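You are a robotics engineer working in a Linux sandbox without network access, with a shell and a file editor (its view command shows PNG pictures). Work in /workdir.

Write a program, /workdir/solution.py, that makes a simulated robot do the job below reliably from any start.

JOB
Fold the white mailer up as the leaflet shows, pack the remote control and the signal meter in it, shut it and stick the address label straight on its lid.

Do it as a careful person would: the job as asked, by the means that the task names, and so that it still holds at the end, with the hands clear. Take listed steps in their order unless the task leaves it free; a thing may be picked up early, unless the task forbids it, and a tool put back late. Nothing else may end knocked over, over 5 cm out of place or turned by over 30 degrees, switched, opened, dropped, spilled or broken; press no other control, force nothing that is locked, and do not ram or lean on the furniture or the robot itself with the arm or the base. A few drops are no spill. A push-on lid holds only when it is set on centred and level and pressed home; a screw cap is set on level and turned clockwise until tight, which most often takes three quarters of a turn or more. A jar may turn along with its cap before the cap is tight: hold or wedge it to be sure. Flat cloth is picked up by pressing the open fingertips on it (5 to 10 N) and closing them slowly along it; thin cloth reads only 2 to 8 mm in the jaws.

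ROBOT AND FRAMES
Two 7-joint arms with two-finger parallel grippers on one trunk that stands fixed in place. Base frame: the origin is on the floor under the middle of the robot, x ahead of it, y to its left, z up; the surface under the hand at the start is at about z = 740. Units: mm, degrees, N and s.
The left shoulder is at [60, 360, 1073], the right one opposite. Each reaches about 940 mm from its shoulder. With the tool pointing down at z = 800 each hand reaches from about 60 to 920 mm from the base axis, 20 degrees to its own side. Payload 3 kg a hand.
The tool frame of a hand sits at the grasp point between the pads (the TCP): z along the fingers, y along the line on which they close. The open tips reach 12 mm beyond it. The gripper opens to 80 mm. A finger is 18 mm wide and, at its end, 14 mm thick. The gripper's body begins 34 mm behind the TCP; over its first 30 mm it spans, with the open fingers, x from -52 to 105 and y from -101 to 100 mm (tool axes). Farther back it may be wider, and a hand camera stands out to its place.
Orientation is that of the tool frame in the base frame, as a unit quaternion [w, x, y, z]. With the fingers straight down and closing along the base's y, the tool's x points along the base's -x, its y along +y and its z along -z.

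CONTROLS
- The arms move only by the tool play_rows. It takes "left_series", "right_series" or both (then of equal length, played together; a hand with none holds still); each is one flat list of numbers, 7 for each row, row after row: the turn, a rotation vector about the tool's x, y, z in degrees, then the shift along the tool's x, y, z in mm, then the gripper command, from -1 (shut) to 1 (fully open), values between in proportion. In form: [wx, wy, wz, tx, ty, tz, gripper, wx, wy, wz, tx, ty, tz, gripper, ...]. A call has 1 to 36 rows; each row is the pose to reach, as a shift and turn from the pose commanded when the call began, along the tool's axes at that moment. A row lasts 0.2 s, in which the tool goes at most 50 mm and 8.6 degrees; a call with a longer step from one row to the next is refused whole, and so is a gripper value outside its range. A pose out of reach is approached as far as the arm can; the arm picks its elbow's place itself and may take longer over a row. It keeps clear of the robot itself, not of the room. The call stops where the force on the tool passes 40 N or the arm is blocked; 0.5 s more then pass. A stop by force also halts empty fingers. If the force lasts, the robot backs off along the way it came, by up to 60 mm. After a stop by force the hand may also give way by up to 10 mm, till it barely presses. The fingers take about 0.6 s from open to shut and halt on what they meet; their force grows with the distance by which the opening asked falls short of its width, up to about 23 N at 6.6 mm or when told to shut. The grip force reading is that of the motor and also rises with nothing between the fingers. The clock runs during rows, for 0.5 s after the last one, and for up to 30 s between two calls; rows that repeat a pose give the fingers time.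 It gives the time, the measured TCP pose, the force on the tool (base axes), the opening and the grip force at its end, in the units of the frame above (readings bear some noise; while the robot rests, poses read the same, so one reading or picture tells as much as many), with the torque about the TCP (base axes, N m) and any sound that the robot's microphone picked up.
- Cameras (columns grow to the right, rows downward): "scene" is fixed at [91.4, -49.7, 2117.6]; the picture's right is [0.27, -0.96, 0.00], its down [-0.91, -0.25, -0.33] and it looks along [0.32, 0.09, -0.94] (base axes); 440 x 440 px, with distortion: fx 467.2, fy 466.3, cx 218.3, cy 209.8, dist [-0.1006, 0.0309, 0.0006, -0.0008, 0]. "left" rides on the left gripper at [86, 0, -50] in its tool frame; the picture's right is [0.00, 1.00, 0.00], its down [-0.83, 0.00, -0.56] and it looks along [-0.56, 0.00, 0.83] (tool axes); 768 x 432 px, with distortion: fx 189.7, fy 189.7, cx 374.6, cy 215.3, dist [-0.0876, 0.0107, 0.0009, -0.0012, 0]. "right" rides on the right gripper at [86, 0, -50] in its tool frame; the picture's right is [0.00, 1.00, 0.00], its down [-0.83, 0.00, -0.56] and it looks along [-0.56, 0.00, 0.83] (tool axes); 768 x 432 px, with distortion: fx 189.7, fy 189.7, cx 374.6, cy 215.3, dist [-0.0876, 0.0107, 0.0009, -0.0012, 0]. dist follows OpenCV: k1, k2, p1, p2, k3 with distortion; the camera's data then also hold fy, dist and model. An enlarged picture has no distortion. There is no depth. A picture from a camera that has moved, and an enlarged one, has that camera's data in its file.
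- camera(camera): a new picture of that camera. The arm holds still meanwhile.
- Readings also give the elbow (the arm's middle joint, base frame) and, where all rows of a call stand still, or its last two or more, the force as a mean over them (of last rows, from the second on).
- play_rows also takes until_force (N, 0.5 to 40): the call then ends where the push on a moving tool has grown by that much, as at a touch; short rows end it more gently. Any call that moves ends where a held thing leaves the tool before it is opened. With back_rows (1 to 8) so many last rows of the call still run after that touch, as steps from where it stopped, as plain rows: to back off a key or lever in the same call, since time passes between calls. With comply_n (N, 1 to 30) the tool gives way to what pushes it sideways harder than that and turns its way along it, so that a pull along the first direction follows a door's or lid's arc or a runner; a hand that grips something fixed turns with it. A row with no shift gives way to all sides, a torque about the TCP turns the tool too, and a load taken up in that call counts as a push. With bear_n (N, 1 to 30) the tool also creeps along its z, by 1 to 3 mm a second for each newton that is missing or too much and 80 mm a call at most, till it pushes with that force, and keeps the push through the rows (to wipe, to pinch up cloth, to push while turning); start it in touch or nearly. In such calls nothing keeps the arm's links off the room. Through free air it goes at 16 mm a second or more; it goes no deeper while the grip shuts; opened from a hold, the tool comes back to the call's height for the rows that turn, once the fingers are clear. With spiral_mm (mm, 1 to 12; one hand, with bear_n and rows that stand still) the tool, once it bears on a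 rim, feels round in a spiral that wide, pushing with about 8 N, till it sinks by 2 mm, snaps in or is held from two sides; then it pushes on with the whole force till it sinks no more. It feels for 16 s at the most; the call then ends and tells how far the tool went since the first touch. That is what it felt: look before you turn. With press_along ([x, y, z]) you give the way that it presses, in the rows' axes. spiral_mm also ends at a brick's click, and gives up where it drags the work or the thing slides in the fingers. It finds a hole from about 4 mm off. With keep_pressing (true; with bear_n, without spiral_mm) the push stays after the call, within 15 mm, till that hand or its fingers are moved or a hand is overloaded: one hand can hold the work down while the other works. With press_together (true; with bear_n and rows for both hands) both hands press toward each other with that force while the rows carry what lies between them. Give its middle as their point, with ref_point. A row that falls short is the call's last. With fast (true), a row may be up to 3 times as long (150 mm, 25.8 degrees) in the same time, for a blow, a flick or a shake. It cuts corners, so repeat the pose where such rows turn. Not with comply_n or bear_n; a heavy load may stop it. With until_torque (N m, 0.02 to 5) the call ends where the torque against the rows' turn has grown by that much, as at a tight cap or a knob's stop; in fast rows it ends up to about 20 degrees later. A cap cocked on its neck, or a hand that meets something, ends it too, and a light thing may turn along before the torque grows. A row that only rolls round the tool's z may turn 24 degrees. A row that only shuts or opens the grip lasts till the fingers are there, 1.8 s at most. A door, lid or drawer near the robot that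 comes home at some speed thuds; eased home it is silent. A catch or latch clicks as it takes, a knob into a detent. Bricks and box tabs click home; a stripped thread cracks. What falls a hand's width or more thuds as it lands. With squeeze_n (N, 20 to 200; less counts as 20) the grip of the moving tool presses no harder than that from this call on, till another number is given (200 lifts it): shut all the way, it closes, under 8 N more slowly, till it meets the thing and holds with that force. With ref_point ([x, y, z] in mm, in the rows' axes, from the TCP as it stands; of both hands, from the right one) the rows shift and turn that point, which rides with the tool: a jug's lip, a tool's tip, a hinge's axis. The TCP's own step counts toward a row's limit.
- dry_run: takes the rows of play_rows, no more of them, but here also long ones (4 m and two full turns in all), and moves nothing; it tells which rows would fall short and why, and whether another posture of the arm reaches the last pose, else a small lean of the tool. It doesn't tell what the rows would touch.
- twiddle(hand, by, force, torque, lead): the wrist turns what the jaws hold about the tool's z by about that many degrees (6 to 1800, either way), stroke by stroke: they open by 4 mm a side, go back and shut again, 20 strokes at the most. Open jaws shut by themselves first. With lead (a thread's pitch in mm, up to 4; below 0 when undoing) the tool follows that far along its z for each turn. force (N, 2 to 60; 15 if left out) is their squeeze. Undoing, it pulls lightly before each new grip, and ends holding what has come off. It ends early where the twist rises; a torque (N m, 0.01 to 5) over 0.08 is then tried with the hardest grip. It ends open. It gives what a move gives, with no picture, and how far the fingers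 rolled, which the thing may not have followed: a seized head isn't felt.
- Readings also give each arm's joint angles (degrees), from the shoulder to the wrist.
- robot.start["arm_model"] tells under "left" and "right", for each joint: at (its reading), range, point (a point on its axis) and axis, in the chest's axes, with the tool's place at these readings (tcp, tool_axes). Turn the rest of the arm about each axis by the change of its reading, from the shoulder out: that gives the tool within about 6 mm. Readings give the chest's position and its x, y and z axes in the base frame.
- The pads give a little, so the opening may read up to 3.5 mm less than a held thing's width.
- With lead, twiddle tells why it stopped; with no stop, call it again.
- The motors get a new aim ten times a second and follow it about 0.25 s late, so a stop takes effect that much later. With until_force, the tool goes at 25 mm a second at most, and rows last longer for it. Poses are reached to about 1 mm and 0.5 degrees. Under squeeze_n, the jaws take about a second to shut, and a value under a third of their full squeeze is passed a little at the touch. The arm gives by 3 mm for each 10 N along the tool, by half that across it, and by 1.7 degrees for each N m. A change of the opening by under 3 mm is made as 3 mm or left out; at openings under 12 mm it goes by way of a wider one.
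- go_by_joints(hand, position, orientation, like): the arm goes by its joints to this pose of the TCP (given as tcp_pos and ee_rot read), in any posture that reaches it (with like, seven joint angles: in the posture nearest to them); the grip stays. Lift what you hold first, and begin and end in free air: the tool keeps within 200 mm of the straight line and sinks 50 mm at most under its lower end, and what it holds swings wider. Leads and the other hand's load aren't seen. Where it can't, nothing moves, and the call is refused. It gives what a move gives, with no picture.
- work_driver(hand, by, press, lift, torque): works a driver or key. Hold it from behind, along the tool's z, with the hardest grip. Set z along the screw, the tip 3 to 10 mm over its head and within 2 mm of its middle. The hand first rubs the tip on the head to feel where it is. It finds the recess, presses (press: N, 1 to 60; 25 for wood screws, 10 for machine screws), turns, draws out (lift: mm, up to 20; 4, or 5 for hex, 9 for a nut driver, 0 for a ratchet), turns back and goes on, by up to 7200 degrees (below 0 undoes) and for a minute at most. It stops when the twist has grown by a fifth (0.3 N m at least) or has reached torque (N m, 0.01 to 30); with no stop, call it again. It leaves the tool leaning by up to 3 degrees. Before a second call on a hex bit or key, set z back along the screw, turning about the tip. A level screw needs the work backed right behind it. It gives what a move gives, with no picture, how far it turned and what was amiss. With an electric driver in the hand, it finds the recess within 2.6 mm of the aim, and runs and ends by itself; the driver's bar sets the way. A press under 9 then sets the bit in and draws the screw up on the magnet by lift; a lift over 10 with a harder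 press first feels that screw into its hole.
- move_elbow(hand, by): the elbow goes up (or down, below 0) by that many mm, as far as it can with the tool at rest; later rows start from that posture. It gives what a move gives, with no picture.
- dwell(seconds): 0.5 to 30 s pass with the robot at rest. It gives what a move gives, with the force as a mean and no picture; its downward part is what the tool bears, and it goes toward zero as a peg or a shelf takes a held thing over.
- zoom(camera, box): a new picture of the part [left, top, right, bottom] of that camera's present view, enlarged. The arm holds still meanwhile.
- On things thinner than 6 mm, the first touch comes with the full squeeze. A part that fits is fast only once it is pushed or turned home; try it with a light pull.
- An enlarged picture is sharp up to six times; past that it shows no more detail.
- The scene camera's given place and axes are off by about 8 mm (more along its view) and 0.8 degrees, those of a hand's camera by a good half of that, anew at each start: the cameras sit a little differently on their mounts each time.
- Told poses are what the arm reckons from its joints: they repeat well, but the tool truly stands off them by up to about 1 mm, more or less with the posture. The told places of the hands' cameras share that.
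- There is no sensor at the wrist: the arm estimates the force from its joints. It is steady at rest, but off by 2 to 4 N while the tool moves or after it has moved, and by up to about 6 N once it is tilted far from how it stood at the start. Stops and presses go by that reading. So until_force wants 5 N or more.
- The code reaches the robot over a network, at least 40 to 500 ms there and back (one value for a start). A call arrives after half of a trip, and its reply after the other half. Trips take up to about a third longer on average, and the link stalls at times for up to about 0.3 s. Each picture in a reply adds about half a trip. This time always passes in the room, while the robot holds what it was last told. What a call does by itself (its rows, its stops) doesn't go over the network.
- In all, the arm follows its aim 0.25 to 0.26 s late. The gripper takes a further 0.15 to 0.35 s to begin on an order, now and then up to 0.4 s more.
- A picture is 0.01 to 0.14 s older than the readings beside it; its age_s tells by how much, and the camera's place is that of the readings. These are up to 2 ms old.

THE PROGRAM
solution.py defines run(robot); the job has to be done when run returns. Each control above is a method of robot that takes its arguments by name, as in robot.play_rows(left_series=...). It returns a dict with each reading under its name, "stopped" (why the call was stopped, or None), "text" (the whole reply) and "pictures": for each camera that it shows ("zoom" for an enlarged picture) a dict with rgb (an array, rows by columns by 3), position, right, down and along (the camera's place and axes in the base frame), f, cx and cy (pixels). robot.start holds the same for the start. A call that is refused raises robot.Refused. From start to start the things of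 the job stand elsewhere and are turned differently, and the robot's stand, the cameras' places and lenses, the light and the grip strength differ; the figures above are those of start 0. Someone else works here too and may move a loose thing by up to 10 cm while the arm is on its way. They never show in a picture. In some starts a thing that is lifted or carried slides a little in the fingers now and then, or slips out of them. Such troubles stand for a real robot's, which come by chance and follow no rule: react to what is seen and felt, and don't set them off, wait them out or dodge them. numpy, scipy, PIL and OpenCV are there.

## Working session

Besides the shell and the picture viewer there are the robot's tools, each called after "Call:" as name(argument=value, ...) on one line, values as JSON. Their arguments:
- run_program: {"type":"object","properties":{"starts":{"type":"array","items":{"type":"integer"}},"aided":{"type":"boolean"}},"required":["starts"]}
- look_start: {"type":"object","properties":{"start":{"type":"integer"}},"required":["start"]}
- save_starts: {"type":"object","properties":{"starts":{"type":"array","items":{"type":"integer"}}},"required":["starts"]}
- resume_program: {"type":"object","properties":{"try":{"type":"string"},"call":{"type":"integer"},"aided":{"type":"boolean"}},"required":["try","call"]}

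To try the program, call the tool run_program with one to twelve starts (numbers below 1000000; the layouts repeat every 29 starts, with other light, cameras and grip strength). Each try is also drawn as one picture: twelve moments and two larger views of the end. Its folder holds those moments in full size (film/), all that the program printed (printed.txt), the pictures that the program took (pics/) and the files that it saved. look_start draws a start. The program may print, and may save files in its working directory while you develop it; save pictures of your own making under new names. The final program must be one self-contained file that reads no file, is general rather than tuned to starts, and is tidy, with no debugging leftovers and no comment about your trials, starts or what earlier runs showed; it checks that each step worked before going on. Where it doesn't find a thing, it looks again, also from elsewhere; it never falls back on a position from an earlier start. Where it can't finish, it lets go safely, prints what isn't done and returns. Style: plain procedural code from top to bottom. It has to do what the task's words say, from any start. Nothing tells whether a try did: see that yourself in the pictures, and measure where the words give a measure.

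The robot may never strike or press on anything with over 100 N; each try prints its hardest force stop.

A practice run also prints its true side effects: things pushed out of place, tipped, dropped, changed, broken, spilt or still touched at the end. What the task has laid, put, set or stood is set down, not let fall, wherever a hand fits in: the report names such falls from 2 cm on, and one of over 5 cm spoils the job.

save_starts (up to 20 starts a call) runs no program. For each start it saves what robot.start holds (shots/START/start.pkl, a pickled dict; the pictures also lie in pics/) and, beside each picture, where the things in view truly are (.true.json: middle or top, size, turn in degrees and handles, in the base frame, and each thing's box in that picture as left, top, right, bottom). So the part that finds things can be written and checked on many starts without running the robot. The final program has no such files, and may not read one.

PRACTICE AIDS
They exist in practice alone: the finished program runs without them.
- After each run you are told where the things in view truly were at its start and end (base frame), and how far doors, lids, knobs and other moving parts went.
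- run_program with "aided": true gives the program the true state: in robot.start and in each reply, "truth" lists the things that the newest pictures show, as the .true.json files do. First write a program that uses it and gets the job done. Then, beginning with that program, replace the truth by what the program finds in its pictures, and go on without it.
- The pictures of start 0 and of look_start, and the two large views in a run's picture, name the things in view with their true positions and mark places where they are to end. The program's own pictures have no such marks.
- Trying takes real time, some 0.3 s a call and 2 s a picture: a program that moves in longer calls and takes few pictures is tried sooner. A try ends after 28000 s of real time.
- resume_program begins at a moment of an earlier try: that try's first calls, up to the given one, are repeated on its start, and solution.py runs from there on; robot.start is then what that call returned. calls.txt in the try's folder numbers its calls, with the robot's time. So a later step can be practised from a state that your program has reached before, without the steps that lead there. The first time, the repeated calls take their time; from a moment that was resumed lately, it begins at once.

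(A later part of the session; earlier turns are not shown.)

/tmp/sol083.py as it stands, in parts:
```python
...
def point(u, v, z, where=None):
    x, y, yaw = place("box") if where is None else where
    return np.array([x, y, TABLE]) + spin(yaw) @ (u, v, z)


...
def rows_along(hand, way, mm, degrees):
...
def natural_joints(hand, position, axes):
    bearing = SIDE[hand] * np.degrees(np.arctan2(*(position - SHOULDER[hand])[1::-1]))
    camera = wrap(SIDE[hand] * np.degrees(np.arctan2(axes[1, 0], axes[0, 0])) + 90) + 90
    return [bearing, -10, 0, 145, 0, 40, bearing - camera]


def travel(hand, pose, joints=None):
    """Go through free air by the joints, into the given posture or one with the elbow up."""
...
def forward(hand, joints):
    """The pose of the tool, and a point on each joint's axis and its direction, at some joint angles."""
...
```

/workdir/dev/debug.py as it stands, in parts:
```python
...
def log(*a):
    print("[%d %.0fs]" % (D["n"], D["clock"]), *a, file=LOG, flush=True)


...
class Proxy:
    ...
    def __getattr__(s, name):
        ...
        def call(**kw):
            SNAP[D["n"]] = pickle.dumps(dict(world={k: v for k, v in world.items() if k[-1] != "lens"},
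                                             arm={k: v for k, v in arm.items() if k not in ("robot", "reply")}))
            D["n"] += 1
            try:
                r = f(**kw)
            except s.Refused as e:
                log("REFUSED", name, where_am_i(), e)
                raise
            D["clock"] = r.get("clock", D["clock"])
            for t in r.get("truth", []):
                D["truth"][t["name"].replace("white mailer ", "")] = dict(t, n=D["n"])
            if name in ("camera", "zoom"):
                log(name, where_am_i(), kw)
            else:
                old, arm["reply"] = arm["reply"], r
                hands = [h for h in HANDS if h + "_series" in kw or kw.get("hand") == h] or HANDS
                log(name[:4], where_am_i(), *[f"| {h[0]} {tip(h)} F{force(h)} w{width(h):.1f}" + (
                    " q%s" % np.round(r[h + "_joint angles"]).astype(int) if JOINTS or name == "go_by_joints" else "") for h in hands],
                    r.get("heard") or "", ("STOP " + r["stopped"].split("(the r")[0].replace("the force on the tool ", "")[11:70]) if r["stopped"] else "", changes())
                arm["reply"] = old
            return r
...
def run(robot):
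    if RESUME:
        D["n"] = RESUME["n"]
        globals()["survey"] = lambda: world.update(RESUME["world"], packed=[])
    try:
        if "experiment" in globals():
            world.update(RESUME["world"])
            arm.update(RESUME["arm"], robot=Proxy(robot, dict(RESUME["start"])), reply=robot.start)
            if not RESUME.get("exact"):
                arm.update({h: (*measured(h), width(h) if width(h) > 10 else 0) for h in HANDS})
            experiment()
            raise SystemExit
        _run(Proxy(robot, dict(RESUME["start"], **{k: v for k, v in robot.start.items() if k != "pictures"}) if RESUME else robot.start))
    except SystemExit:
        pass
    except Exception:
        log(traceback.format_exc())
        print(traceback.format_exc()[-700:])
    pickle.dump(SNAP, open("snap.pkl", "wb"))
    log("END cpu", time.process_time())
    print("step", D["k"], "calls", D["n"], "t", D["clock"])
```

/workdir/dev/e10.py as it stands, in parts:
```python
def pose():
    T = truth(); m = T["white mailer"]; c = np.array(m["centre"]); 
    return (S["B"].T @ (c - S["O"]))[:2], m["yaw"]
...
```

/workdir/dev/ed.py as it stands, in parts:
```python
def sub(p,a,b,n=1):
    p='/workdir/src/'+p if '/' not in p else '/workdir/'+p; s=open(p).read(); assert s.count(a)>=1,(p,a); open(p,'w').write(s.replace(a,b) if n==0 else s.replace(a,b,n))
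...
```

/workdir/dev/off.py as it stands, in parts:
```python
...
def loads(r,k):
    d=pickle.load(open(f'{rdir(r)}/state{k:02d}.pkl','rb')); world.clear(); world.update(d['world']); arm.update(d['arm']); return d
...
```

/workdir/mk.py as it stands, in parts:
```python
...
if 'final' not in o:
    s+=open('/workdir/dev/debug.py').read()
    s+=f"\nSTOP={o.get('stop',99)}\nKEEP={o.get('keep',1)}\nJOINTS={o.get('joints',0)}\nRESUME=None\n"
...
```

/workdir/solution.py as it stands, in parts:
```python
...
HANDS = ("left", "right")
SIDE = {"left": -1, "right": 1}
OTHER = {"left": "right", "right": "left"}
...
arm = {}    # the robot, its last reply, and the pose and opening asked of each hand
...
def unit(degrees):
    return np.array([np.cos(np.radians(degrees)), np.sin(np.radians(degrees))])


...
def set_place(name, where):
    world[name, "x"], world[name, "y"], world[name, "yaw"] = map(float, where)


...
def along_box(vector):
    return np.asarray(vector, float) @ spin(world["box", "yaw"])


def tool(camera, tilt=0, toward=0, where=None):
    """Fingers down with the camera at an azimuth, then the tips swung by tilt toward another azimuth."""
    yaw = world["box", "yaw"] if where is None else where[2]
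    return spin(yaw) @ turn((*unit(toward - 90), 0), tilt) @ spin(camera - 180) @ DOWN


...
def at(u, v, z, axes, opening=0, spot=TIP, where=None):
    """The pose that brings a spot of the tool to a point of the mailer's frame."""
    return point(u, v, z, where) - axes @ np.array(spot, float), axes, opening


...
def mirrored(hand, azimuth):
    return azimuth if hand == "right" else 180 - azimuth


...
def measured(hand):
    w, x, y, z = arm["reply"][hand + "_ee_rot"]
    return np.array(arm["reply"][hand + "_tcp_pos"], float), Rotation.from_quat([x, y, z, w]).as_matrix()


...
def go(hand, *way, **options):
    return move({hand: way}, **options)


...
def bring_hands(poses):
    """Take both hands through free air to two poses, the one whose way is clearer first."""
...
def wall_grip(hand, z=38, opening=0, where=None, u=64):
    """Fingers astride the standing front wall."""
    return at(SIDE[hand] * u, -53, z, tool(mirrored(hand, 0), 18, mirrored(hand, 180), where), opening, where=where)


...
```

```bash
cd /workdir && cat dev/ed.py; cat dev/off.py; cat dev/fake.py; cat dev/fakeall.sh; ls dev
```

```text
def sub(p,a,b,n=1):
    p='/workdir/src/'+p if '/' not in p else '/workdir/'+p; s=open(p).read(); assert s.count(a)>=1,(p,a); open(p,'w').write(s.replace(a,b) if n==0 else s.replace(a,b,n))
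def cut(p,a,b,new):
    p='/workdir/src/'+p if '/' not in p else '/workdir/'+p; s=open(p).read(); i=s.index(a); j=s.index(b,i) if b else len(s); open(p,'w').write(s[:i]+new+s[j:])
import sys,time,glob,pickle
exec(compile(''.join(open(f).read() for f in sorted(glob.glob('/workdir/src/[a-h]_*.py'))),'sol','exec'))
np.set_printoptions(precision=1,suppress=True,linewidth=200)
THING = {"box": "white mailer", "remote": "remote control", "meter": "signal meter", "label": "address label"}
def rdir(r): return glob.glob(f'/workdir/runs/{r}')[0] if glob.glob(f'/workdir/runs/{r}') else glob.glob(f'/workdir/runs/{r}*')[0]
def loadv(r,n,setworld=True):
    d=pickle.load(open(f'{rdir(r)}/v{n:03d}.pkl','rb'))
    if setworld: world.clear(); world.update(d['world']); arm['reply']=d['reply']
    v=d['view']; v['tones']=(v['rgb']/d['world'][v['hand'],'wood']).astype(np.float32); v['truth']=d['truth']
    return v
def loads(r,k):
    d=pickle.load(open(f'{rdir(r)}/state{k:02d}.pkl','rb')); world.clear(); world.update(d['world']); arm.update(d['arm']); return d
def err(name,T):
    t=T[THING[name]]; d=(place(name)[:2]-t['centre'][:2])@spin(t['yaw'])[:2,:2]
    return np.r_[d,wrap(world[name,'yaw']-t['yaw'],360 if name in('box','label') else 180)]
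def draw(v,name,img=None,col=(255,0,0)):
    img=np.ascontiguousarray(v['rgb']).copy() if img is None else img
    for axes,origin,outline,half in plates(name).values():
        P=origin+outline@axes[:,:2].T
        Q=np.vstack([np.linspace(a,b,6) for a,b in zip(P,np.roll(P,-1,0))])
        cv2.polylines(img,[np.int32(project(v,Q)*16)],True,col,1,cv2.LINE_AA,4)
    return img
def sheet(imgs,path,cols=2,h=430):
    imgs=[cv2.resize(i,(int(i.shape[1]*h/i.shape[0]),h),interpolation=cv2.INTER_AREA) for i in imgs]; w=max(i.shape[1] for i in imgs)
    imgs=[np.pad(i,((0,0),(0,w-i.shape[1]),(0,0))) for i in imgs]; imgs+=[imgs[0]*0]*(-len(imgs)%cols)
    cv2.imwrite(path,np.vstack([np.hstack(imgs[k:k+cols]) for k in range(0,len(imgs),cols)])[...,::-1])
"""Kinematic stand-in for the robot: checks reach, joint limits and arm-arm distance for every layout."""
import sys,time,pickle,traceback; sys.path.insert(0,'/workdir/dev')
import glob
exec(compile(''.join(open(f).read() for f in sorted(glob.glob('/workdir/src/[a-h]_*.py'))),'sol','exec'))
np.set_printoptions(precision=0,suppress=True,linewidth=200)
import os; V=os.environ.get('V')
ST=pickle.load(open('/workdir/shots/1/start.pkl','rb'))
def seg(a,b,n=6): return np.linspace(a,b,n)
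class Fake:
    Refused=RuntimeError
    def __init__(s):
        s.start=ST; s.q={h:np.array(ST[h+'_joint angles'],float) for h in HANDS}; s.w={h:80 for h in HANDS}; s.notes={}; s.t=0; s.last=0
    def note(s,kind,val):
        fr=[f.name for f in traceback.extract_stack() if f.filename=='sol' and f.name not in('go','move','<lambda>','achieve','fold_box','run','fill_box','shut_box','label_box','jaws','travel','bring_hands','bear','rise')]
        fr=fr or ['survey']
        k=(fr[0] if fr[0]!='make_ready' or len(fr)<2 else fr[1])+':'+kind; s.notes[k]=max(s.notes.get(k,0),round(val))
    def track(s,h,p,R,q,it=12):
        low,high=np.array(ST['arm_model'][h]['range']).T
        for i in range(it):
            p1,R1,P,A=forward(h,q); e=np.append((p-p1)/300,cv2.Rodrigues(R@R1.T)[0])
            if abs(e).max()<0.002 and i: break
            J=np.hstack([np.cross(A,p1-P)/300,A]).T
            for _ in range(2):
                d=np.degrees(J.T@np.linalg.solve(J@J.T+0.001*np.eye(6),e)); J[:,((q<=low)&(d<0))|((q>=high)&(d>0))]=0
            q=np.clip(q+d*min(1,15/(abs(d).max()+1e-9)),low,high)
        p1,R1,P,A=forward(h,q); return q,np.linalg.norm(p1-p)+100*np.linalg.norm(cv2.Rodrigues(R@R1.T)[0])
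    def body(s,h):
        p,R,P,A=forward(h,s.q[h])
        pts=np.vstack([seg(P[1],P[3]),seg(P[3],P[4],8),seg(P[4],P[6],3),seg(P[6],p-110*R[:,2],2),p+seg((0,-72,-66),(0,72,-66))@R.T,p+np.array([(86,0,-62),(0,0,0)])@R.T])
        return pts,np.array([65]*6+[55]*8+[55]*3+[45]*2+[33]*6+[20,10])
    def check(s):
        (a,ra),(b,rb)=s.body('left'),s.body('right')
        d=(np.linalg.norm(a[:,None]-b,axis=2)-ra[:,None]-rb).min()
        if d<-2: s.note('arms',-d)
        for pts,r in((a,ra),(b,rb)):
            d=(under(s.top,pts[:-8])+TABLE-pts[:-8,2]+r[:-8]*0.7).max()
            if d>0: s.note('link',d)
    def reply(s):
        r={'stopped':None}
        for h in HANDS:
            p,R=s.pose[h]; x,y,z,w=Rotation.from_matrix(R).as_quat()
            r.update({h+'_tcp_pos':p,h+'_ee_rot':[w,x,y,z],h+'_width':s.w[h],h+'_wrist_force':[0,0,0],h+'_joint angles':s.q[h]})
        return r
    def play_rows(s,**kw):
        base=dict(s.pose); rows={h:np.reshape(kw[h+'_series'],(-1,7)) for h in HANDS if h+'_series' in kw}
        for k in range(len(next(iter(rows.values())))):
            for h,r in rows.items():
                p,R=base[h]; s.pose[h]=(p+R@r[k,3:6],R@turn(r[k,:3],1)); s.w[h]=max((r[k,6]+1)*40,s.held)
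                q,e=s.track(h,*s.pose[h],s.q[h]); s.q[h]=q
                if e>3:
                    s.note('reach'+h[0],e)
                    if V and e>s.last+8: s.last=e; print('  reach',h,round(e),s.pose[h][0],q,[f.name+':'+str(f.lineno) for f in traceback.extract_stack()[-6:-2]])
                elif k==0: s.last=0
                P=s.pose[h][0]+hand_points(s.pose[h][1],s.w[h]); t=under(s.top,P); d=np.where(t>0,t+TABLE-P[:,2],0).max()
                if d>0 and not s.free: s.note('hit'+h[0],d)
            if k%2==0: s.check()
            s.t+=0.2
        s.t+=0.8
        return s.reply()
    def go_by_joints(s,hand,position,orientation,like):
        w,x,y,z=orientation; s.pose[hand]=(np.array(position),Rotation.from_quat([x,y,z,w]).as_matrix())
        s.q[hand],e=s.track(hand,*s.pose[hand],np.array(like),60); s.t+=2
        if e>3: s.note('go'+hand[0],e)
        s.check(); return s.reply()
    def dwell(s,seconds): s.t+=seconds; return s.reply()
L=pickle.load(open('/workdir/dev/layouts.pkl','rb'))
def look(**k): bring_hands(overhead()); return {}
def relocate(h,n): fake.held=SIZES[n][1] if n!='label' else 0; fake.free=n=='label'; return 0
def lies_inside(n): fake.held=3; return True
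def label_is_on(): return True
def close_view(*a): return None
def fit_edges(*a): return {'label':(9,9)}
def recover(t): fake.notes['TROUBLE '+str(t)]=1; rise()
def survey(): 
    world.update(L[layout]); world['packed']=[]; world['edge']=max(244,world['leaflet','x']-465); fake.top=heights(('label','leaflet'),2)
    for poses in (overhead(z=270), overhead(0, 0, 250, 0, 260), overhead(90, 0, 130, 130, 290),overhead(0, 0, 220, 60, 330), overhead()): move({hand: [pose] for hand, pose in poses.items()})
_c=choose_label_grip
def choose_label_grip(*a):
    t=time.time(); r=_c(*a); fake.notes[f'{r[0]} {r[1]}']=round(time.time()-t); return r
_p=park
def park(n,t): _p(n,t); fake.notes['park '+n]=place(n); fake.held=3
_s=slide_blank
def slide_blank(g,p): _s(g,p); fake.notes['S%d'%len(fake.notes)]=place('box')
_d=drag
def drag(p): _d(p); fake.held=3; fake.notes['D%d'%len(fake.notes)]=place('box')
for layout in map(int,sys.argv[1:]):
    fake=Fake(); world.clear(); arm['reply']=ST; fake.pose={h:measured(h) for h in HANDS}; fake.held=3; fake.free=False
    run(fake); print(layout,'t=%.0f'%fake.t,' '.join(f'{k}={v}' for k,v in fake.notes.items()),flush=True)
cd /workdir; (python dev/fake.py $(seq 0 14) > /tmp/f1.txt 2>&1 &  python dev/fake.py $(seq 15 28) > /tmp/f2.txt 2>&1; wait); cat /tmp/f1.txt /tmp/f2.txt | grep -v "^The m" | sed 's/\. / /g; s/\.\]/]/g; s/  */ /g; s/ lay_label:arms=[0-9]*//; s/ -90\]/]/g; s/ 270\]/]/g; s/[SD][0-9]*=\[ */[/g'
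L
c1.py
debug.py
e1.py
e10.py
e2.py
e3.py
e4.py
e5.py
e6.py
e7.py
e8.py
e9.py
ed.py
f1.py
f1b.py
f2.py
f2b.py
fake.py
fakeall.sh
k1.py
kin.py
layouts.pkl
lib0.py
m1.py
m2.py
m3.py
m4.py
m5.py
m6.py
m7.py
mont.py
off.py
ortho.py
p1.py
p2.py
t.py
t1.py
t2.py
t3.py
v1.py
v2.py
vis0.py
```

```bash
cd /workdir && python - <<'E'
exec(open('dev/ed.py').read())
sub('dev/debug.py','''r.get("heard") or "", ("STOP''','''r.get("heard") or "", *[f"SHORT {k[0]} {v}"[:130] for k, v in r.items() if "out of reach" in k], ("STOP''')
E
cat > /tmp/x.py <<'E'
def experiment():
    global TABLE
    TABLE = 745.0
    for (x, y) in ((442, 80), (442, 50), (400, 20), (400, 80), (480, 80), (480, 130)):
        set_place("box", (x, y, -91))
        log("#### place", x, y)
        hand = "right"
        other, sign = OTHER[hand], SIDE[hand]
        def finger(u, z, opening=0, v=-30, tilt=0, inner=False):
            across = sign * (1 if inner else -1) * np.sign(along_box(tool(270)[:, 1])[0]) * (opening / 2 + 13)
            return at(sign * u, v, z, tool(270, tilt, mirrored(hand, 180)), opening, (0, across, 12))
        bring_hands({other: wall_grip(other, 160, 36), hand: finger(150, 160)})
        go(other, wall_grip(other, 38, 3), slack=99)
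        arc = [(95.8, 1.5) + 100.3 * unit(angle + 22.5) for angle in range(35, 93, 3)]
        go(hand, finger(*arc[-1], 12), finger(*arc[-1], 12, tilt=35), slack=99)
        over = []
        for angle in np.linspace(142, 215, 9):
            sink = np.clip((angle - 142) / 15, 0, 1) * np.array([1.5 * unit(angle)[1], 2.5])
            over.append(finger(*((95.4, 60.5) + 14.8 * unit(angle - 22) - sink), 12, tilt=max(0, 195 - angle), inner=True))
        go(hand, *over, finger(44, 70, 12), slack=99)
        if (x, y) == (442, 80):
            print(arm["reply"]["text"])
        go(hand, *[finger(44, 70, 70)] * 3, slack=99)
        go(hand, finger(45, 54, 62, -20), finger(51, 40, 40, -10), finger(63, 31, 23, 0), finger(72, 31, 13, 0), slack=99)
        for h in HANDS:
            arm[h] = (*measured(h), 30)
E
python mk.py resume=083_start6:7 call=0 exp=/tmp/x.py joints=1 keep=0 && sed -i 's/if not RESUME.get("exact"):/if True:/' solution.py
```

```text
083_start6 call 0
```

Call:
run_program(starts=[6], aided=true)

```text
start 6: the program ran to its end; ended at 93 s after 53 calls; force stops 0; side effects: none; picture: runs/084_start6/film.png
truly, at the start (base frame, mm): white mailer middle [563.0, 106.0, 741.0], turned 57.0 degrees; remote control middle [354.0, 369.0, 748.0], turned 37.0 degrees; white mailer inside top [560.0, 108.0, 743.0], turned 57.0 degrees; signal meter middle [561.0, 431.0, 748.0], turned -84.0 degrees; address label middle [608.0, -239.0, 815.0], turned -93.0 degrees; white mailer right lid wing middle [486.0, 282.0, 741.0], turned to 0.0 degrees (shut 90.0, open 0.0); white mailer left inner wall middle [460.0, -54.0, 741.0], turned to 0.0 degrees (shut 90.0, open 0.0); white mailer left wall top middle [477.0, -27.0, 741.0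], turned to 0.0 degrees (shut 90.0, open 0.0); white mailer left outer wall middle [495.0, 0.0, 741.0], turned to 0.0 degrees (shut 90.0, open 0.0); white mailer left back ear middle [434.0, 52.0, 741.0], turned to 0.0 degrees (shut 90.0, open 0.0); white mailer right back ear middle [559.0, 245.0, 741.0], turned to 0.0 degrees (shut 90.0, open 0.0); white mailer left lid wing middle [371.0, 104.0, 741.0], turned to 0.0 degrees (shut 90.0, open 0.0); white mailer left front ear middle [568.0, -34.0, 741.0], turned to -0.0 degrees (shut 90.0, open 0.0); white mailer tuck flap middle [365.0, 234.0, 741.0], turned to -0.0 degrees (shut 90.0, open 0.0); white mailer lid middle [429.0, 193.0, 741.0], turned to -0.0 degrees (shut 90.0, open 0.0); white mailer right inner wall middle [667.0, 265.0, 741.0], turned to 0.0 degrees (shut 90.0, open 0.0)
truly, at the end (base frame, mm): white mailer middle [563.0, 106.0, 741.0], turned 57.0 degrees; remote control middle [354.0, 369.0, 748.0], turned 37.0 degrees; white mailer inside top [560.0, 108.0, 743.0], turned 57.0 degrees; signal meter middle [561.0, 431.0, 748.0], turned -84.0 degrees; address label middle [608.0, -239.0, 815.0], turned -93.0 degrees; white mailer lid middle [429.0, 193.0, 741.0], turned to -0.0 degrees (shut 90.0, open 0.0); white mailer tuck flap middle [365.0, 234.0, 741.0], turned to -0.0 degrees (shut 90.0, open 0.0); white mailer back wall middle [495.0, 150.0, 741.0], turned to -0.0 degrees (shut 90.0, open 0.0); white mailer left wall top middle [477.0, -27.0, 741.0], turned to 0.0 degrees (shut 90.0, open 0.0); white mailer left outer wall middle [495.0, 0.0, 741.0], turned to 0.0 degrees (shut 90.0, open 0.0); white mailer left inner wall middle [460.0, -54.0, 741.0], turned to 0.0 degrees (shut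 90.0, open 0.0); white mailer right lid wing middle [486.0, 282.0, 741.0], turned to 0.0 degrees (shut 90.0, open 0.0); white mailer left lid wing middle [371.0, 104.0, 741.0], turned to 0.0 degrees (shut 90.0, open 0.0); white mailer left back ear middle [434.0, 52.0, 741.0], turned to 0.0 degrees (shut 90.0, open 0.0); white mailer left front ear middle [568.0, -34.0, 741.0], turned to -0.0 degrees (shut 90.0, open 0.0); white mailer right back ear middle [559.0, 245.0, 741.0], turned to 0.0 degrees (shut 90.0, open 0.0)
truly, parts that move: white mailer right lid wing turns from 90 (shut) to 0 (open) degrees: 0 at the start, 0 to 0 on the way, 0 at the end; white mailer left inner wall turns from 90 (shut) to 0 (open) degrees: 0 at the start, 0 to 0 on the way, 0 at the end; white mailer left wall top turns from 90 (shut) to 0 (open) degrees: 0 at the start, 0 to 0 on the way, 0 at the end; white mailer left outer wall turns from 90 (shut) to 0 (open) degrees: 0 at the start, 0 to 0 on the way, 0 at the end; white mailer left back ear turns from 90 (shut) to 0 (open) degrees: 0 at the start, 0 to 0 on the way, 0 at the end; white mailer right back ear turns from 90 (shut) to 0 (open) degrees: 0 at the start, 0 to 0 on the way, 0 at the end; white mailer left lid wing turns from 90 (shut) to 0 (open) degrees: 0 at the start, 0 to 0 on the way, 0 at the end; white mailer left front ear turns from 90 (shut) to 0 (open) degrees: -0 at the start, -0 to -0 on the way, -0 at the end
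clock: 14.6
left_tcp_pos: [389.9, 148.7, 794.3]
left_ee_rot: [0.111, 0.705, 0.691, -0.111]
left_wrist_force: [-1.0, 1.9, 0.2]
left_wrist_torque: [-0.11, -0.09, -0.04]
left_width: 3.1
left_finger_force: 0.0
left_joint angles: [63.4, 15.4, -25.6, 151.6, 83.0, 20.8, -132.2]
left_elbow: [162.0, 236.8, 1358.2]
right_tcp_pos: [410.6, 17.5, 818.1]
right_ee_rot: [0.002, 0.01, 1.0, 0.026]
right_wrist_force: [-0.1, 1.8, 0.1]
right_wrist_torque: [-0.19, -0.18, -0.13]
right_width: 12.0
right_finger_force: 0.1
right_joint angles: [49.4, 20.7, -2.0, 135.6, 7.0, 21.5, 42.3]
right_elbow: [185.1, -218.8, 1340.1]
right hand out of reach, approached as far as the arm can: row 15 (row 15: the arm would meet the other arm; short by 4.0 mm and 3.0 degrees)
right joints allow a turn about the tool's z of: [80.0, -300.0]
chest position: [-0.2, -0.1, 1073.1]
chest axes: [[1.0, 0.0, 0.0], [0.0, 1.0, 0.0], [0.0, 0.0, 1.0]]
step 0 calls 53 t 92.7
```

```bash
cd /workdir && grep -v "bring_hands:706\|rise" runs/084_start6/log.txt | sed 's/  */ /g; s/F\[[^]]*\]//' | cut -c1-220
```

```text
[0 0s] #### place 442 80
[1 1s] go_b bring_hands:701 | r [163.6 -29.6 159.5]  w80.0 q[ 34 -2 5 147 0 35 39] box@[-28.1 120.5 -4. ]148 remote@[-287.4 -93. 3. ]128 meter@[-353. 112.9 3. ]7 label@[316.1 171.5 70. ]-2
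[2 4s] go_b bring_hands:705 | l [-63.6 -53. 159.8]  w80.0 q[ 55 -13 -26 162 25 24 -84] 
[4 7s] play experiment:1974 | l [-63.5 -53.1 37.9]  w3.1 q[ 64 15 -26 152 83 21 -132] 
[5 10s] play experiment:1976 | r [ 68.6 -30.6 81.4]  w12.0 q[-19 37 64 144 48 -6 -15] 
[6 15s] play experiment:1981 | r [ 62.4 -30.3 61.1]  w12.0 q[ 49 21 -2 136 7 22 42] SHORT r row 15 (row 15: the arm would meet the other arm; short by 4.0 mm and 3.0 degrees) 
[7 16s] play experiment:1984 | r [ 91.3 -30.5 59.7]  w69.7 q[ 47 19 -2 140 7 20 40] 
[8 18s] play experiment:1985 | r [89.2 0.6 21. ]  w13.4 q[ 45 27 -1 133 8 18 37] 
[8 18s] #### place 442 50
[10 20s] go_b bring_hands:701 | r [163.4 -29.5 159.6]  w30.4 q[ 31 -5 4 151 1 34 36] 
[11 22s] go_b bring_hands:705 | l [-64.2 -53.4 160.1]  w30.1 q[ 60 -11 -26 159 28 23 -82] 
[13 24s] play experiment:1974 | l [-63.8 -53.2 37.8]  w2.2 q[ 63 17 -22 149 82 20 -127] 
[14 27s] play experiment:1976 | r [ 69.6 -29.5 82.2]  w12.0 q[-20 31 64 143 73 0 -38] 
[15 31s] play experiment:1981 | r [ 62. -30.1 60.7]  w12.0 q[ 44 19 1 139 2 21 44] SHORT r row 15 (row 15: the arm would meet the other arm; short by 3.0 mm and 1.0 degrees) 
[16 33s] play experiment:1984 | r [ 91.3 -29.9 59.6]  w70.6 q[ 42 17 1 143 2 19 41] 
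[17 34s] play experiment:1985 | r [89.8 -0.1 19.8]  w13.3 q[ 39 25 1 137 3 17 39] 
[17 34s] #### place 400 20
[19 37s] go_b bring_hands:701 | r [162.9 -30.4 160.2]  w30.4 q[ 27 -13 9 160 4 33 33] 
[20 38s] go_b bring_hands:705 | l [-64.3 -53. 159.8]  w30.2 q[ 67 -14 -26 163 24 19 -72] 
[22 41s] play experiment:1974 | l [-64.3 -52.9 37.5]  w2.4 q[ 78 17 -28 151 90 19 -127] 
[23 44s] play experiment:1976 | r [ 70. -29.4 82.7]  w12.0 q[-37 39 75 158 36 -12 -9] 
[24 48s] play experiment:1981 | r [ 62.1 -29.5 60.1]  w12.0 q[ 38 13 7 148 -2 17 47] SHORT r row 16 (row 16: the arm would meet the other arm; short by 5.0 mm and 1.0 degrees) 
[25 50s] play experiment:1984 | r [ 90.7 -29.9 59.3]  w70.1 q[ 36 12 6 152 -1 16 44] 
[26 51s] play experiment:1985 | r [89.8 -0.3 20.4]  w13.3 q[ 35 21 5 146 -3 12 43] 
[26 51s] #### place 400 80
[28 54s] go_b bring_hands:701 | l [-64. -53.2 160. ]  w30.4 q[ 57 -21 -26 169 19 21 -76] 
[29 55s] go_b bring_hands:705 | r [162.6 -29.4 159.8]  w30.4 q[ 33 -7 9 153 2 34 42] 
[31 58s] play experiment:1974 | l [-63.8 -52.6 38. ]  w2.8 q[ 86 15 -43 156 92 23 -135] 
[32 59s] play experiment:1976 | r [122.9 -30.4 129.9]  w12.0 q[ 34 2 12 148 0 30 47] SHORT r row 2 (row 2: the arm would meet the other arm; short by 25.0 mm and 0.0 degrees) 
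[33 62s] play experiment:1981 | r [124.8 -30.2 118.1]  w12.0 q[ 37 8 12 140 -16 45 62] SHORT r row 11 (row 11: the arm would meet the other arm; short by 2.0 mm and 3.0 degrees) 
[34 64s] play experiment:1984 | r [153. -30.4 125.4]  w69.6 q[ 35 4 11 144 -16 45 60] 
[35 65s] play experiment:1985 | r [162.2 0.2 87.7]  w12.7 q[ 34 12 8 141 -20 40 60] 
[35 65s] #### place 480 80
[37 68s] go_b bring_hands:701 | r [163. -30.2 160.2]  w29.8 q[ 29 2 6 141 0 37 37] 
[38 69s] go_b bring_hands:705 | l [-63.8 -52.6 159.7]  w29.8 q[ 49 -7 -21 155 31 27 -91] 
[40 72s] play experiment:1974 | l [-63.9 -53. 38.3]  w3.4 q[ 48 17 -14 147 73 20 -127] 
[41 75s] play experiment:1976 | r [ 69.9 -30. 81.6]  w12.0 q[-18 36 59 140 38 -1 -8] 
[42 78s] play experiment:1981 | r [ 62.4 -29.8 60.3]  w12.0 q[ 44 24 0 129 2 25 43] SHORT r row 16 (row 16: the arm would meet the other arm; short by 5.0 mm and 1.0 degrees) 
[43 80s] play experiment:1984 | r [ 91.4 -29.6 59. ]  w70.4 q[ 42 22 0 133 2 24 41] 
[44 82s] play experiment:1985 | r [89.8 0.2 20.5]  w13.4 q[ 40 30 0 127 3 22 39] 
[44 82s] #### place 480 130
[46 84s] go_b bring_hands:701 | l [-64.7 -52.9 159.4]  w30.4 q[ 44 -11 -24 158 28 28 -95] 
[47 85s] go_b bring_hands:705 | r [162.8 -30.2 159.8]  w30.4 q[ 41 7 0 136 0 37 41] 
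[49 88s] play experiment:1974 | l [-64.2 -52.7 37.5]  w2.8 q[ 50 16 -23 150 74 23 -134] 
[50 89s] play experiment:1976 | r [111.7 -30.1 121. ]  w12.0 q[ 43 16 1 129 -1 35 46] SHORT r row 2 (row 2: the arm would meet the other arm; short by 11.0 mm and 0.0 degrees) 
[51 90s] play experiment:1981 | r [112. -29.9 121.4]  w12.0 q[ 43 16 1 129 0 35 46] SHORT r row 1 (row 1: the arm would meet the other arm; short by 3.0 mm and 6.0 degrees) 
[52 91s] play experiment:1984 | r [140.6 -29.9 122. ]  w70.0 q[ 41 13 1 133 0 33 43] 
[53 93s] play experiment:1985 | r [140.7 0.2 82.2]  w13.2 q[ 39 21 1 129 0 30 40] 
[53 93s] END cpu 0.495269024
```

```bash
cd /workdir && cat > /tmp/k.py <<'E'
exec(open('/workdir/dev/off.py').read())
d=loads('083_start6',7)
class R: start=d['start']
arm['robot']=R
print(np.array(R.start['arm_model']['left']['range']).T)
np.set_printoptions(precision=0)
def solve(hand,pose,q,fix,val):
    q=np.array(q,float); q[fix]=val
    for _ in range(100):
        p,A,P,Dd=forward(hand,q); e=np.append((pose[0]-p)/300,cv2.Rodrigues(pose[1]@A.T)[0])
        if abs(e).max()<0.002: return q,P
        J=np.hstack([np.cross(Dd,p-P)/300,Dd]).T; J[:,fix]=0
        s=np.degrees(J.T@np.linalg.solve(J@J.T+0.001*np.eye(6),e)); q+=s*min(1,10/abs(s).max())
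    return None,None
for xy in ((442,80),(400,80),(480,130),(420,20)):
  set_place('box',(*xy,-91))
  for z in (38,160):
    print(xy,z)
    q=[55,-13,-26,162,25,24,-84]
    for q5 in (80,40,20,0,-20,-40):
        r,P=solve('left',wall_grip('left',z),q,4,q5)
        if r is not None: q=r; print('  ',r,'elbow',P[3],'wrist(box)',along_box(P[5]-point(0,0,0)))
E
python /tmp/k.py
```

```text
[[-164.  -99. -164.    6. -164.  -33. -209.]
 [ 164.   99.  164.  174.  164.  179.  119.]]
(442, 80) 38
   [  45.   15.   -7.  151.   80.   16. -131.] elbow [ 181.  254. 1358.] wrist(box) [ -76. -119.  265.]
   [ -18.   22.   49.  157.   40.   -1. -103.] elbow [ 239.  352. 1346.] wrist(box) [-113. -139.  252.]
   [-22.  23.  49. 159.  20.  -2. -87.] elbow [ 243.  368. 1343.] wrist(box) [-135. -141.  245.]
   [-25.  24.  47. 160.   0.  -2. -72.] elbow [ 247.  380. 1340.] wrist(box) [-158. -137.  238.]
   [-26.  25.  44. 159. -20.  -2. -57.] elbow [ 252.  391. 1335.] wrist(box) [-178. -127.  231.]
   [-29.  26.  42. 157. -40.  -1. -41.] elbow [ 258.  406. 1329.] wrist(box) [-195. -111.  226.]
(442, 80) 160
   [ -46.  -49.   79.  155.   80.   65. -118.] elbow [ -39.  139. 1292.] wrist(box) [ -92. -131.  381.]
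   [ 24. -11.   8. 160.  40.  27. -95.] elbow [  73.  342. 1399.] wrist(box) [-125. -141.  371.]
   [ 66. -14. -37. 162.  20.  22. -81.] elbow [ 100.  393. 1396.] wrist(box) [-146. -140.  364.]
   [ 82. -20. -58. 163.   0.  21. -66.] elbow [ 120.  434. 1386.] wrist(box) [-165. -134.  357.]
   [ 90. -26. -71. 162. -20.  22. -52.] elbow [ 138.  473. 1369.] wrist(box) [-183. -123.  352.]
   [ 96. -35. -80. 160. -40.  27. -38.] elbow [ 158.  519. 1341.] wrist(box) [-197. -107.  347.]
(400, 80) 38
   [  -8.   18.   49.  157.   80.    1. -133.] elbow [ 218.  320. 1356.] wrist(box) [ -74. -117.  265.]
   [ -25.   24.   59.  164.   40.   -7. -101.] elbow [ 239.  365. 1346.] wrist(box) [-116. -139.  251.]
   [-26.  23.  56. 166.  20.  -7. -85.] elbow [ 239.  372. 1346.] wrist(box) [-139. -141.  244.]
   [-26.  22.  50. 166.   0.  -7. -70.] elbow [ 239.  375. 1346.] wrist(box) [-161. -136.  237.]
   [-24.  22.  43. 166. -20.  -7. -54.] elbow [ 241.  378. 1344.] wrist(box) [-181. -125.  230.]
   [-22.  22.  37. 164. -40.  -7. -39.] elbow [ 245.  381. 1341.] wrist(box) [-198. -108.  225.]
(400, 80) 160
   [ -34.  -49.   73.  162.   80.   62. -114.] elbow [ -81.  170. 1298.] wrist(box) [ -97. -133.  379.]
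   [ 32. -17.   4. 167.  40.  25. -91.] elbow [  44.  364. 1399.] wrist(box) [-131. -141.  369.]
   [ 58. -19. -26. 169.  20.  20. -77.] elbow [  72.  409. 1396.] wrist(box) [-151. -139.  362.]
   [ 71. -23. -45. 169.   0.  19. -63.] elbow [  92.  445. 1387.] wrist(box) [-169. -132.  356.]
   [ 80. -28. -59. 169. -20.  20. -50.] elbow [ 111.  480. 1373.] wrist(box) [-186. -120.  351.]
   [ 88. -35. -71. 167. -40.  25. -36.] elbow [ 131.  522. 1347.] wrist(box) [-199. -105.  346.]
(480, 130) 38
   [  66.   20.  -39.  149.   80.   29. -137.] elbow [ 175.  225. 1347.] wrist(box) [ -71. -113.  266.]
   [ -20.   20.   42.  154.   40.    6. -111.] elbow [ 234.  364. 1349.] wrist(box) [-102. -135.  256.]
   [-29.  22.  47. 156.  20.   4. -96.] elbow [ 240.  391. 1344.] wrist(box) [-123. -141.  249.]
   [-34.  24.  47. 157.   0.   3. -81.] elbow [ 244.  412. 1338.] wrist(box) [-145. -140.  242.]
   [-38.  27.  47. 156. -20.   4. -66.] elbow [ 248.  432. 1330.] wrist(box) [-166. -133.  235.]
   [-43.  30.  48. 154. -40.   6. -51.] elbow [ 252.  457. 1319.] wrist(box) [-185. -121.  229.]
(480, 130) 160
   [ -61.  -53.   81.  152.   80.   72. -126.] elbow [  10.  106. 1272.] wrist(box) [ -82. -124.  385.]
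   [   4.   -9.   18.  157.   40.   31. -104.] elbow [  86.  332. 1398.] wrist(box) [-112. -138.  375.]
   [ 62. -12. -43. 159.  20.  26. -89.] elbow [ 106.  394. 1395.] wrist(box) [-133. -141.  368.]
   [ 80. -19. -65. 159.   0.  25. -75.] elbow [ 121.  443. 1383.] wrist(box) [-153. -138.  361.]
   [ 87. -27. -76. 159. -20.  26. -61.] elbow [ 134.  490. 1363.] wrist(box) [-172. -130.  355.]
   [ 92. -38. -84. 157. -40.  32. -47.] elbow [ 148.  544. 1328.] wrist(box) [-189. -117.  350.]
(420, 20) 38
   [  37.   17.    9.  149.   80.   10. -124.] elbow [ 186.  247. 1352.] wrist(box) [ -85. -126.  262.]
   [ -5.  23.  47. 155.  40.  -4. -94.] elbow [ 241.  317. 1341.] wrist(box) [-126. -141.  249.]
   [ -8.  24.  46. 157.  20.  -5. -78.] elbow [ 247.  328. 1339.] wrist(box) [-149. -139.  241.]
   [-10.  24.  42. 158.   0.  -5. -62.] elbow [ 251.  336. 1337.] wrist(box) [-171. -131.  234.]
   [-10.  24.  38. 157. -20.  -5. -47.] elbow [ 256.  344. 1334.] wrist(box) [-190. -117.  228.]
   [-12.  26.  36. 155. -40.  -4. -31.] elbow [ 263.  353. 1329.] wrist(box) [-204.  -98.  223.]
(420, 20) 160
   [ -38.  -45.   81.  154.   80.   58. -109.] elbow [ -56.  164. 1307.] wrist(box) [-105. -137.  377.]
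   [ 34.  -9.   7. 158.  40.  23. -85.] elbow [  82.  332. 1398.] wrist(box) [-138. -141.  366.]
   [ 81. -12. -43. 160.  20.  18. -71.] elbow [ 114.  374. 1395.] wrist(box) [-159. -136.  360.]
   [ 96. -17. -62. 161.   0.  17. -57.] elbow [ 138.  408. 1387.] wrist(box) [-177. -127.  354.]
   [104. -23. -74. 160. -20.  18. -43.] elbow [ 161.  440. 1373.] wrist(box) [-193. -113.  348.]
   [109. -31. -82. 159. -40.  23. -29.] elbow [ 187.  480. 1349.] wrist(box) [-205.  -95.  344.]
```

```bash
cd /workdir && cat > /tmp/x.py <<'E'
def probe(hand, way, mm=2):
    rows = rows_along(hand, way, mm, 8)[:36]
    start, start_axes, _ = arm[hand]
    s = [float(n) for p, a, o in rows for n in (*Rotation.from_matrix(start_axes.T @ a).as_rotvec(degrees=True), *((p - start) @ start_axes), np.clip(o / 40 - 1, -1, 1))]
    r = arm["robot"]._r.dry_run(**{hand + "_series": s})
    log("   probe", r["text"][:160].replace("\n", " "))

def experiment():
    global TABLE
    TABLE = 745.0
    for (x, y, tilt, z, out) in ((442, 80, 18, 38, 0), (442, 80, 18, 38, 1), (442, 80, 25, 43, 1), (400, 80, 25, 43, 1), (480, 150, 25, 43, 1), (420, -60, 25, 43, 1), (600, 20, 25, 43, 1)):
        set_place("box", (x, y, -91))
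        log("#### place", x, y, tilt, z, out)
        hand = "right"
        other, sign = OTHER[hand], SIDE[hand]
        def finger(u, z, opening=0, v=-30, tilt=0, inner=False):
            across = sign * (1 if inner else -1) * np.sign(along_box(tool(270)[:, 1])[0]) * (opening / 2 + 13)
            return at(sign * u, v, z, tool(270, tilt, mirrored(hand, 180)), opening, (0, across, 12))
        def grip(z, o):
            return at(-64, -53, z, tool(180, tilt, 0), o)
        bring_hands({other: grip(160, 36), hand: finger(190, 160)})
        if out:
            q = natural_joints(other, *grip(90, 36)[:2])
            travel(other, grip(95, 36), [q[0] - 55, 15, 48, 160, 10, 3, q[6]])
        go(other, grip(z, 3), slack=99, mm=13)
        arc = [(95.8, 1.5) + 100.3 * unit(angle + 22.5) for angle in range(35, 93, 3)]
        go(hand, finger(140, 100, 12), slack=99)
        probe(hand, [finger(-4, 100, 12)], 4)
        for zz in (70, 55, 30):
            go(hand, finger(80, zz, 12), slack=99)
            arm[hand] = (*measured(hand), 12)
            probe(hand, [finger(10, zz, 12)])
        for h in HANDS:
            arm[h] = (*measured(h), 30)
        go(hand, finger(190, 100), slack=99)
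E
python mk.py resume=083_start6:7 call=0 exp=/tmp/x.py joints=1 keep=0
```

```text
083_start6 call 0
```

Call:
run_program(starts=[6], aided=true)

```text
start 6: the program ran to its end; ended at 130 s after 103 calls; force stops 0; side effects: none; picture: runs/085_start6/film.png
truly, at the start (base frame, mm): white mailer middle [563.0, 106.0, 741.0], turned 57.0 degrees; remote control middle [354.0, 369.0, 748.0], turned 37.0 degrees; white mailer inside top [560.0, 108.0, 743.0], turned 57.0 degrees; signal meter middle [561.0, 431.0, 748.0], turned -84.0 degrees; address label middle [608.0, -239.0, 815.0], turned -93.0 degrees; white mailer right lid wing middle [486.0, 282.0, 741.0], turned to 0.0 degrees (shut 90.0, open 0.0); white mailer left inner wall middle [460.0, -54.0, 741.0], turned to 0.0 degrees (shut 90.0, open 0.0); white mailer left wall top middle [477.0, -27.0, 741.0], turned to 0.0 degrees (shut 90.0, open 0.0); white mailer left outer wall middle [495.0, 0.0, 741.0], turned to 0.0 degrees (shut 90.0, open 0.0); white mailer left back ear middle [434.0, 52.0, 741.0], turned to 0.0 degrees (shut 90.0, open 0.0); white mailer right back ear middle [559.0, 245.0, 741.0], turned to 0.0 degrees (shut 90.0, open 0.0); white mailer left lid wing middle [371.0, 104.0, 741.0], turned to 0.0 degrees (shut 90.0, open 0.0); white mailer left front ear middle [568.0, -34.0, 741.0], turned to -0.0 degrees (shut 90.0, open 0.0); white mailer tuck flap middle [365.0, 234.0, 741.0], turned to -0.0 degrees (shut 90.0, open 0.0); white mailer lid middle [429.0, 193.0, 741.0], turned to -0.0 degrees (shut 90.0, open 0.0); white mailer right inner wall middle [667.0, 265.0, 741.0], turned to 0.0 degrees (shut 90.0, open 0.0)
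truly, at the end (base frame, mm): white mailer middle [563.0, 106.0, 741.0], turned 57.0 degrees; remote control middle [354.0, 369.0, 748.0], turned 37.0 degrees; white mailer inside top [560.0, 108.0, 743.0], turned 57.0 degrees; signal meter middle [561.0, 431.0, 748.0], turned -84.0 degrees; address label middle [608.0, -239.0, 815.0], turned -93.0 degrees; white mailer back wall middle [495.0, 150.0, 741.0], turned to -0.0 degrees (shut 90.0, open 0.0); white mailer front wall middle [631.0, 62.0, 741.0], turned to -0.0 degrees (shut 90.0, open 0.0); white mailer left outer wall middle [495.0, 0.0, 741.0], turned to 0.0 degrees (shut 90.0, open 0.0); label feeder middle [649.0, -242.0, 777.0], turned -93.0 degrees; white mailer left back ear middle [434.0, 52.0, 741.0], turned to 0.0 degrees (shut 90.0, open 0.0); white mailer left front ear middle [568.0, -34.0, 741.0], turned to -0.0 degrees (shut 90.0, open 0.0); white mailer left wall top middle [477.0, -27.0, 741.0], turned to 0.0 degrees (shut 90.0, open 0.0); white mailer right outer wall middle [631.0, 211.0, 741.0], turned to -0.0 degrees (shut 90.0, open 0.0); white mailer right back ear middle [559.0, 245.0, 741.0], turned to 0.0 degrees (shut 90.0, open 0.0); white mailer lid middle [429.0, 193.0, 741.0], turned to -0.0 degrees (shut 90.0, open 0.0); white mailer right front ear middle [692.0, 159.0, 741.0], turned to 0.0 degrees (shut 90.0, open 0.0)
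truly, parts that move: white mailer right lid wing turns from 90 (shut) to 0 (open) degrees: 0 at the start, 0 to 0 on the way, 0 at the end; white mailer left inner wall turns from 90 (shut) to 0 (open) degrees: 0 at the start, 0 to 0 on the way, 0 at the end; white mailer left wall top turns from 90 (shut) to 0 (open) degrees: 0 at the start, 0 to 0 on the way, 0 at the end; white mailer left outer wall turns from 90 (shut) to 0 (open) degrees: 0 at the start, 0 to 0 on the way, 0 at the end; white mailer left back ear turns from 90 (shut) to 0 (open) degrees: 0 at the start, 0 to 0 on the way, 0 at the end; white mailer right back ear turns from 90 (shut) to 0 (open) degrees: 0 at the start, 0 to 0 on the way, 0 at the end; white mailer left lid wing turns from 90 (shut) to 0 (open) degrees: 0 at the start, 0 to 0 on the way, 0 at the end; white mailer left front ear turns from 90 (shut) to 0 (open) degrees: -0 at the start, -0 to -0 on the way, -0 at the end
step 0 calls 75 t 129.6
```

```bash
cd /workdir && grep -v "bring_hands\|rise" runs/085_start6/log.txt | sed 's/  */ /g; s/F\[[^]]*\]//; s/play experiment:[0-9]*//' | cut -c1-200
```

```text
[0 0s] #### place 442 80 18 38 0
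[4 8s]  | l [-64.3 -52.9 37.6]  w3.1 q[ 64 16 -26 152 82 21 -131] 
[5 10s]  | r [159.3 -30.5 100.4]  w12.0 q[ 34 7 5 148 -1 25 41] 
[5 10s] probe right hand would fall short: row 21, 22, 23, 24, 25, 26, 27, 28, 29, 30, 31, 32, 33, 34, 35, 36 (row 21: the arm would meet the other arm; short by 5.0 mm and 0
[6 11s]  | r [ 99.4 -30.6 69.8]  w12.0 q[ 38 17 5 139 -4 24 48] 
[6 11s] probe right hand would fall short: row 16, 17, 18, 19, 20, 21, 22, 23, 24, 25, 26, 27, 28, 29, 30, 31, 32, 33, 34, 35, 36 (row 16: the arm would meet the other arm; s
[7 12s]  | r [ 98.4 -29.5 55.5]  w12.0 q[ 38 19 5 139 -4 22 48] 
[7 12s] probe right hand would fall short: row 16, 17, 18, 19, 20, 21, 22, 23, 24, 25, 26, 27, 28, 29, 30, 31, 32, 33, 34, 35 (row 16: the arm would meet the other arm; short
[8 13s]  | r [ 99.7 -29.7 29.6]  w12.0 q[ 39 23 4 138 -5 19 49] 
[8 13s] probe right hand would fall short: row 17, 18, 19, 20, 21, 22, 23, 24, 25, 26, 27, 28, 29, 30, 31, 32, 33, 34, 35, 36 (row 17: the arm would meet the other arm; short
[9 14s]  | r [203.1 -30.1 99.8]  w0.0 q[ 30 4 4 153 -1 23 36] 
[9 14s] #### place 442 80 18 38 1
[14 23s] go_b experiment:1985 | l [-64.1 -53.4 95.3]  w36.1 q[-59 15 85 162 9 9 -76] 
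[15 25s]  | l [-63.8 -52.4 37.6]  w2.2 q[-26 23 50 160 6 -1 -77] 
[16 26s]  | r [158.7 -30.6 99.7]  w12.0 q[ 32 7 7 147 -2 25 42] 
[16 26s] probe right hand would fall short: row 34, 35, 36 (row 34: the arm would meet the other arm; short by 5.0 mm and 0.0 degrees; no clear posture reaches the last pose f
[17 27s]  | r [ 98.4 -30.6 70.4]  w12.0 q[ 36 17 7 139 -5 24 49] 
[17 27s] probe every row is in reach
[18 28s]  | r [ 99.1 -29.3 54.3]  w12.0 q[ 36 19 7 139 -6 22 50] 
[18 28s] probe every row is in reach
[19 28s]  | r [ 99.7 -29.8 29.9]  w12.0 q[ 37 23 6 138 -7 19 50] 
[19 28s] probe every row is in reach
[20 30s]  | r [202.8 -30.7 99.9]  w0.0 q[ 27 4 7 152 -1 24 36] 
[20 30s] #### place 442 80 25 43 1
[25 44s] go_b experiment:1985 | l [-64.1 -52.9 95.1]  w36.2 q[-62 22 84 163 15 6 -86] 
[26 46s]  | l [-64.3 -53.1 43. ]  w2.4 q[-39 29 60 161 14 -4 -89] 
[27 47s]  | r [159. -30. 100.1]  w12.0 q[ 29 7 9 147 -3 26 42] 
[27 47s] probe every row is in reach
[28 48s]  | r [ 99.4 -30. 70.2]  w12.0 q[ 37 17 6 139 -5 24 49] 
[28 48s] probe every row is in reach
[29 49s]  | r [ 98.5 -29.9 55. ]  w12.0 q[ 38 19 6 139 -5 22 49] 
[29 49s] probe every row is in reach
[30 50s]  | r [ 99.2 -30.4 29.9]  w12.0 q[ 38 23 5 138 -6 19 50] 
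[30 50s] probe every row is in reach
[31 51s]  | r [202.8 -30. 99.4]  w0.0 q[ 28 4 6 152 -1 23 36] 
[31 51s] #### place 400 80 25 43 1
[36 64s] go_b experiment:1985 | l [-64.2 -53.3 94.8]  w36.4 q[-69 23 93 170 14 1 -82] 
[37 66s]  | l [-64.1 -53.4 42.9]  w2.8 q[-42 30 64 168 14 -9 -88] 
[38 67s]  | r [159.5 -30.5 100.1]  w12.0 q[ 31 3 11 153 -2 24 45] 
[38 67s] probe every row is in reach
[39 68s]  | r [100. -30.7 69.7]  w12.0 q[ 35 14 11 145 -8 22 54] 
[39 68s] probe every row is in reach
[40 69s]  | r [ 98.1 -29. 55.5]  w12.0 q[ 33 17 13 144 -11 20 57] 
[40 69s] probe every row is in reach
[41 70s]  | r [ 98.5 -30.4 29.7]  w12.0 q[ 35 21 11 143 -13 16 59] 
[41 70s] probe every row is in reach
[42 71s]  | r [203.5 -29.9 99.7]  w0.0 q[ 23 0 15 159 1 22 38] 
[42 71s] #### place 480 150 25 43 1
[47 86s] go_b experiment:1985 | l [-63.8 -53.1 94.7]  w35.8 q[-72 21 82 160 16 14 -98] 
[48 87s]  | l [-64.2 -53.4 42.9]  w3.4 q[-51 28 60 158 13 5 -99] 
[49 89s]  | r [158.8 -30.2 100.3]  w12.0 q[ 40 16 2 133 -1 31 44] 
[49 89s] probe every row is in reach
[50 90s]  | r [ 98.8 -30.3 69.9]  w12.0 q[ 44 26 3 124 -2 31 49] 
[50 90s] probe every row is in reach
[51 91s]  | r [ 99. -29.6 55.1]  w12.0 q[ 44 28 3 124 -3 29 50] 
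[51 91s] probe every row is in reach
[52 92s]  | r [ 99.4 -30.5 30.5]  w12.0 q[ 44 31 3 123 -3 26 50] 
[52 92s] probe every row is in reach
[53 93s]  | r [201.9 -29.2 99.4]  w0.0 q[ 36 13 2 139 -1 28 40] 
[53 93s] #### place 420 -60 25 43 1
[58 107s] go_b experiment:1985 | l [-63.9 -53.3 95. ]  w36.4 q[-20 23 61 154 3 0 -57] 
[59 108s]  | l [-64.3 -52.9 43.3]  w2.8 q[ -5 30 45 151 2 -8 -59] 
[60 109s]  | r [158.7 -29.6 99.9]  w12.0 q[ -1 -5 26 164 6 21 21] 
[60 109s] probe every row is in reach
[61 110s]  | r [ 98.4 -30.7 69.6]  w12.0 q[ 2 6 27 158 -10 17 40] 
[61 110s] probe every row is in reach
[62 111s]  | r [ 99. -29.4 55.2]  w12.0 q[ 3 10 24 158 -15 14 43] 
[62 111s] probe every row is in reach
[63 112s]  | r [ 99.6 -30. 30.1]  w12.0 q[ 10 15 16 156 -26 10 52] 
[63 112s] probe every row is in reach
[64 114s]  | r [202.7 -29.9 99.7]  w0.0 q[ -7 -8 26 167 10 20 10] 
[64 114s] #### place 600 20 25 43 1
[69 123s] go_b experiment:1985 | l [-64. -53.3 95.4]  w35.8 q[-26 32 49 132 0 18 -74] 
[70 124s]  | l [-63.9 -52.6 43.4]  w3.6 q[-20 39 43 131 -3 12 -74] 
[71 125s]  | r [158.5 -30. 100.8]  w12.0 q[ 24 20 0 126 0 33 24] 
[71 125s] probe every row is in reach
[72 126s]  | r [ 99.2 -29.9 70.5]  w12.0 q[ 28 27 1 120 -1 32 31] 
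[72 126s] probe every row is in reach
[73 127s]  | r [ 98.7 -30.2 55. ]  w12.0 q[ 28 29 1 120 -1 30 30] 
[73 127s] probe every row is in reach
[74 128s]  | r [ 99.2 -29. 29.5]  w12.0 q[ 28 33 1 119 -1 28 31] 
[74 128s] probe every row is in reach
[75 130s]  | r [202.7 -30.9 100.3]  w0.0 q[ 20 18 0 130 0 31 20] 
[75 130s] END cpu 0.574940259
```

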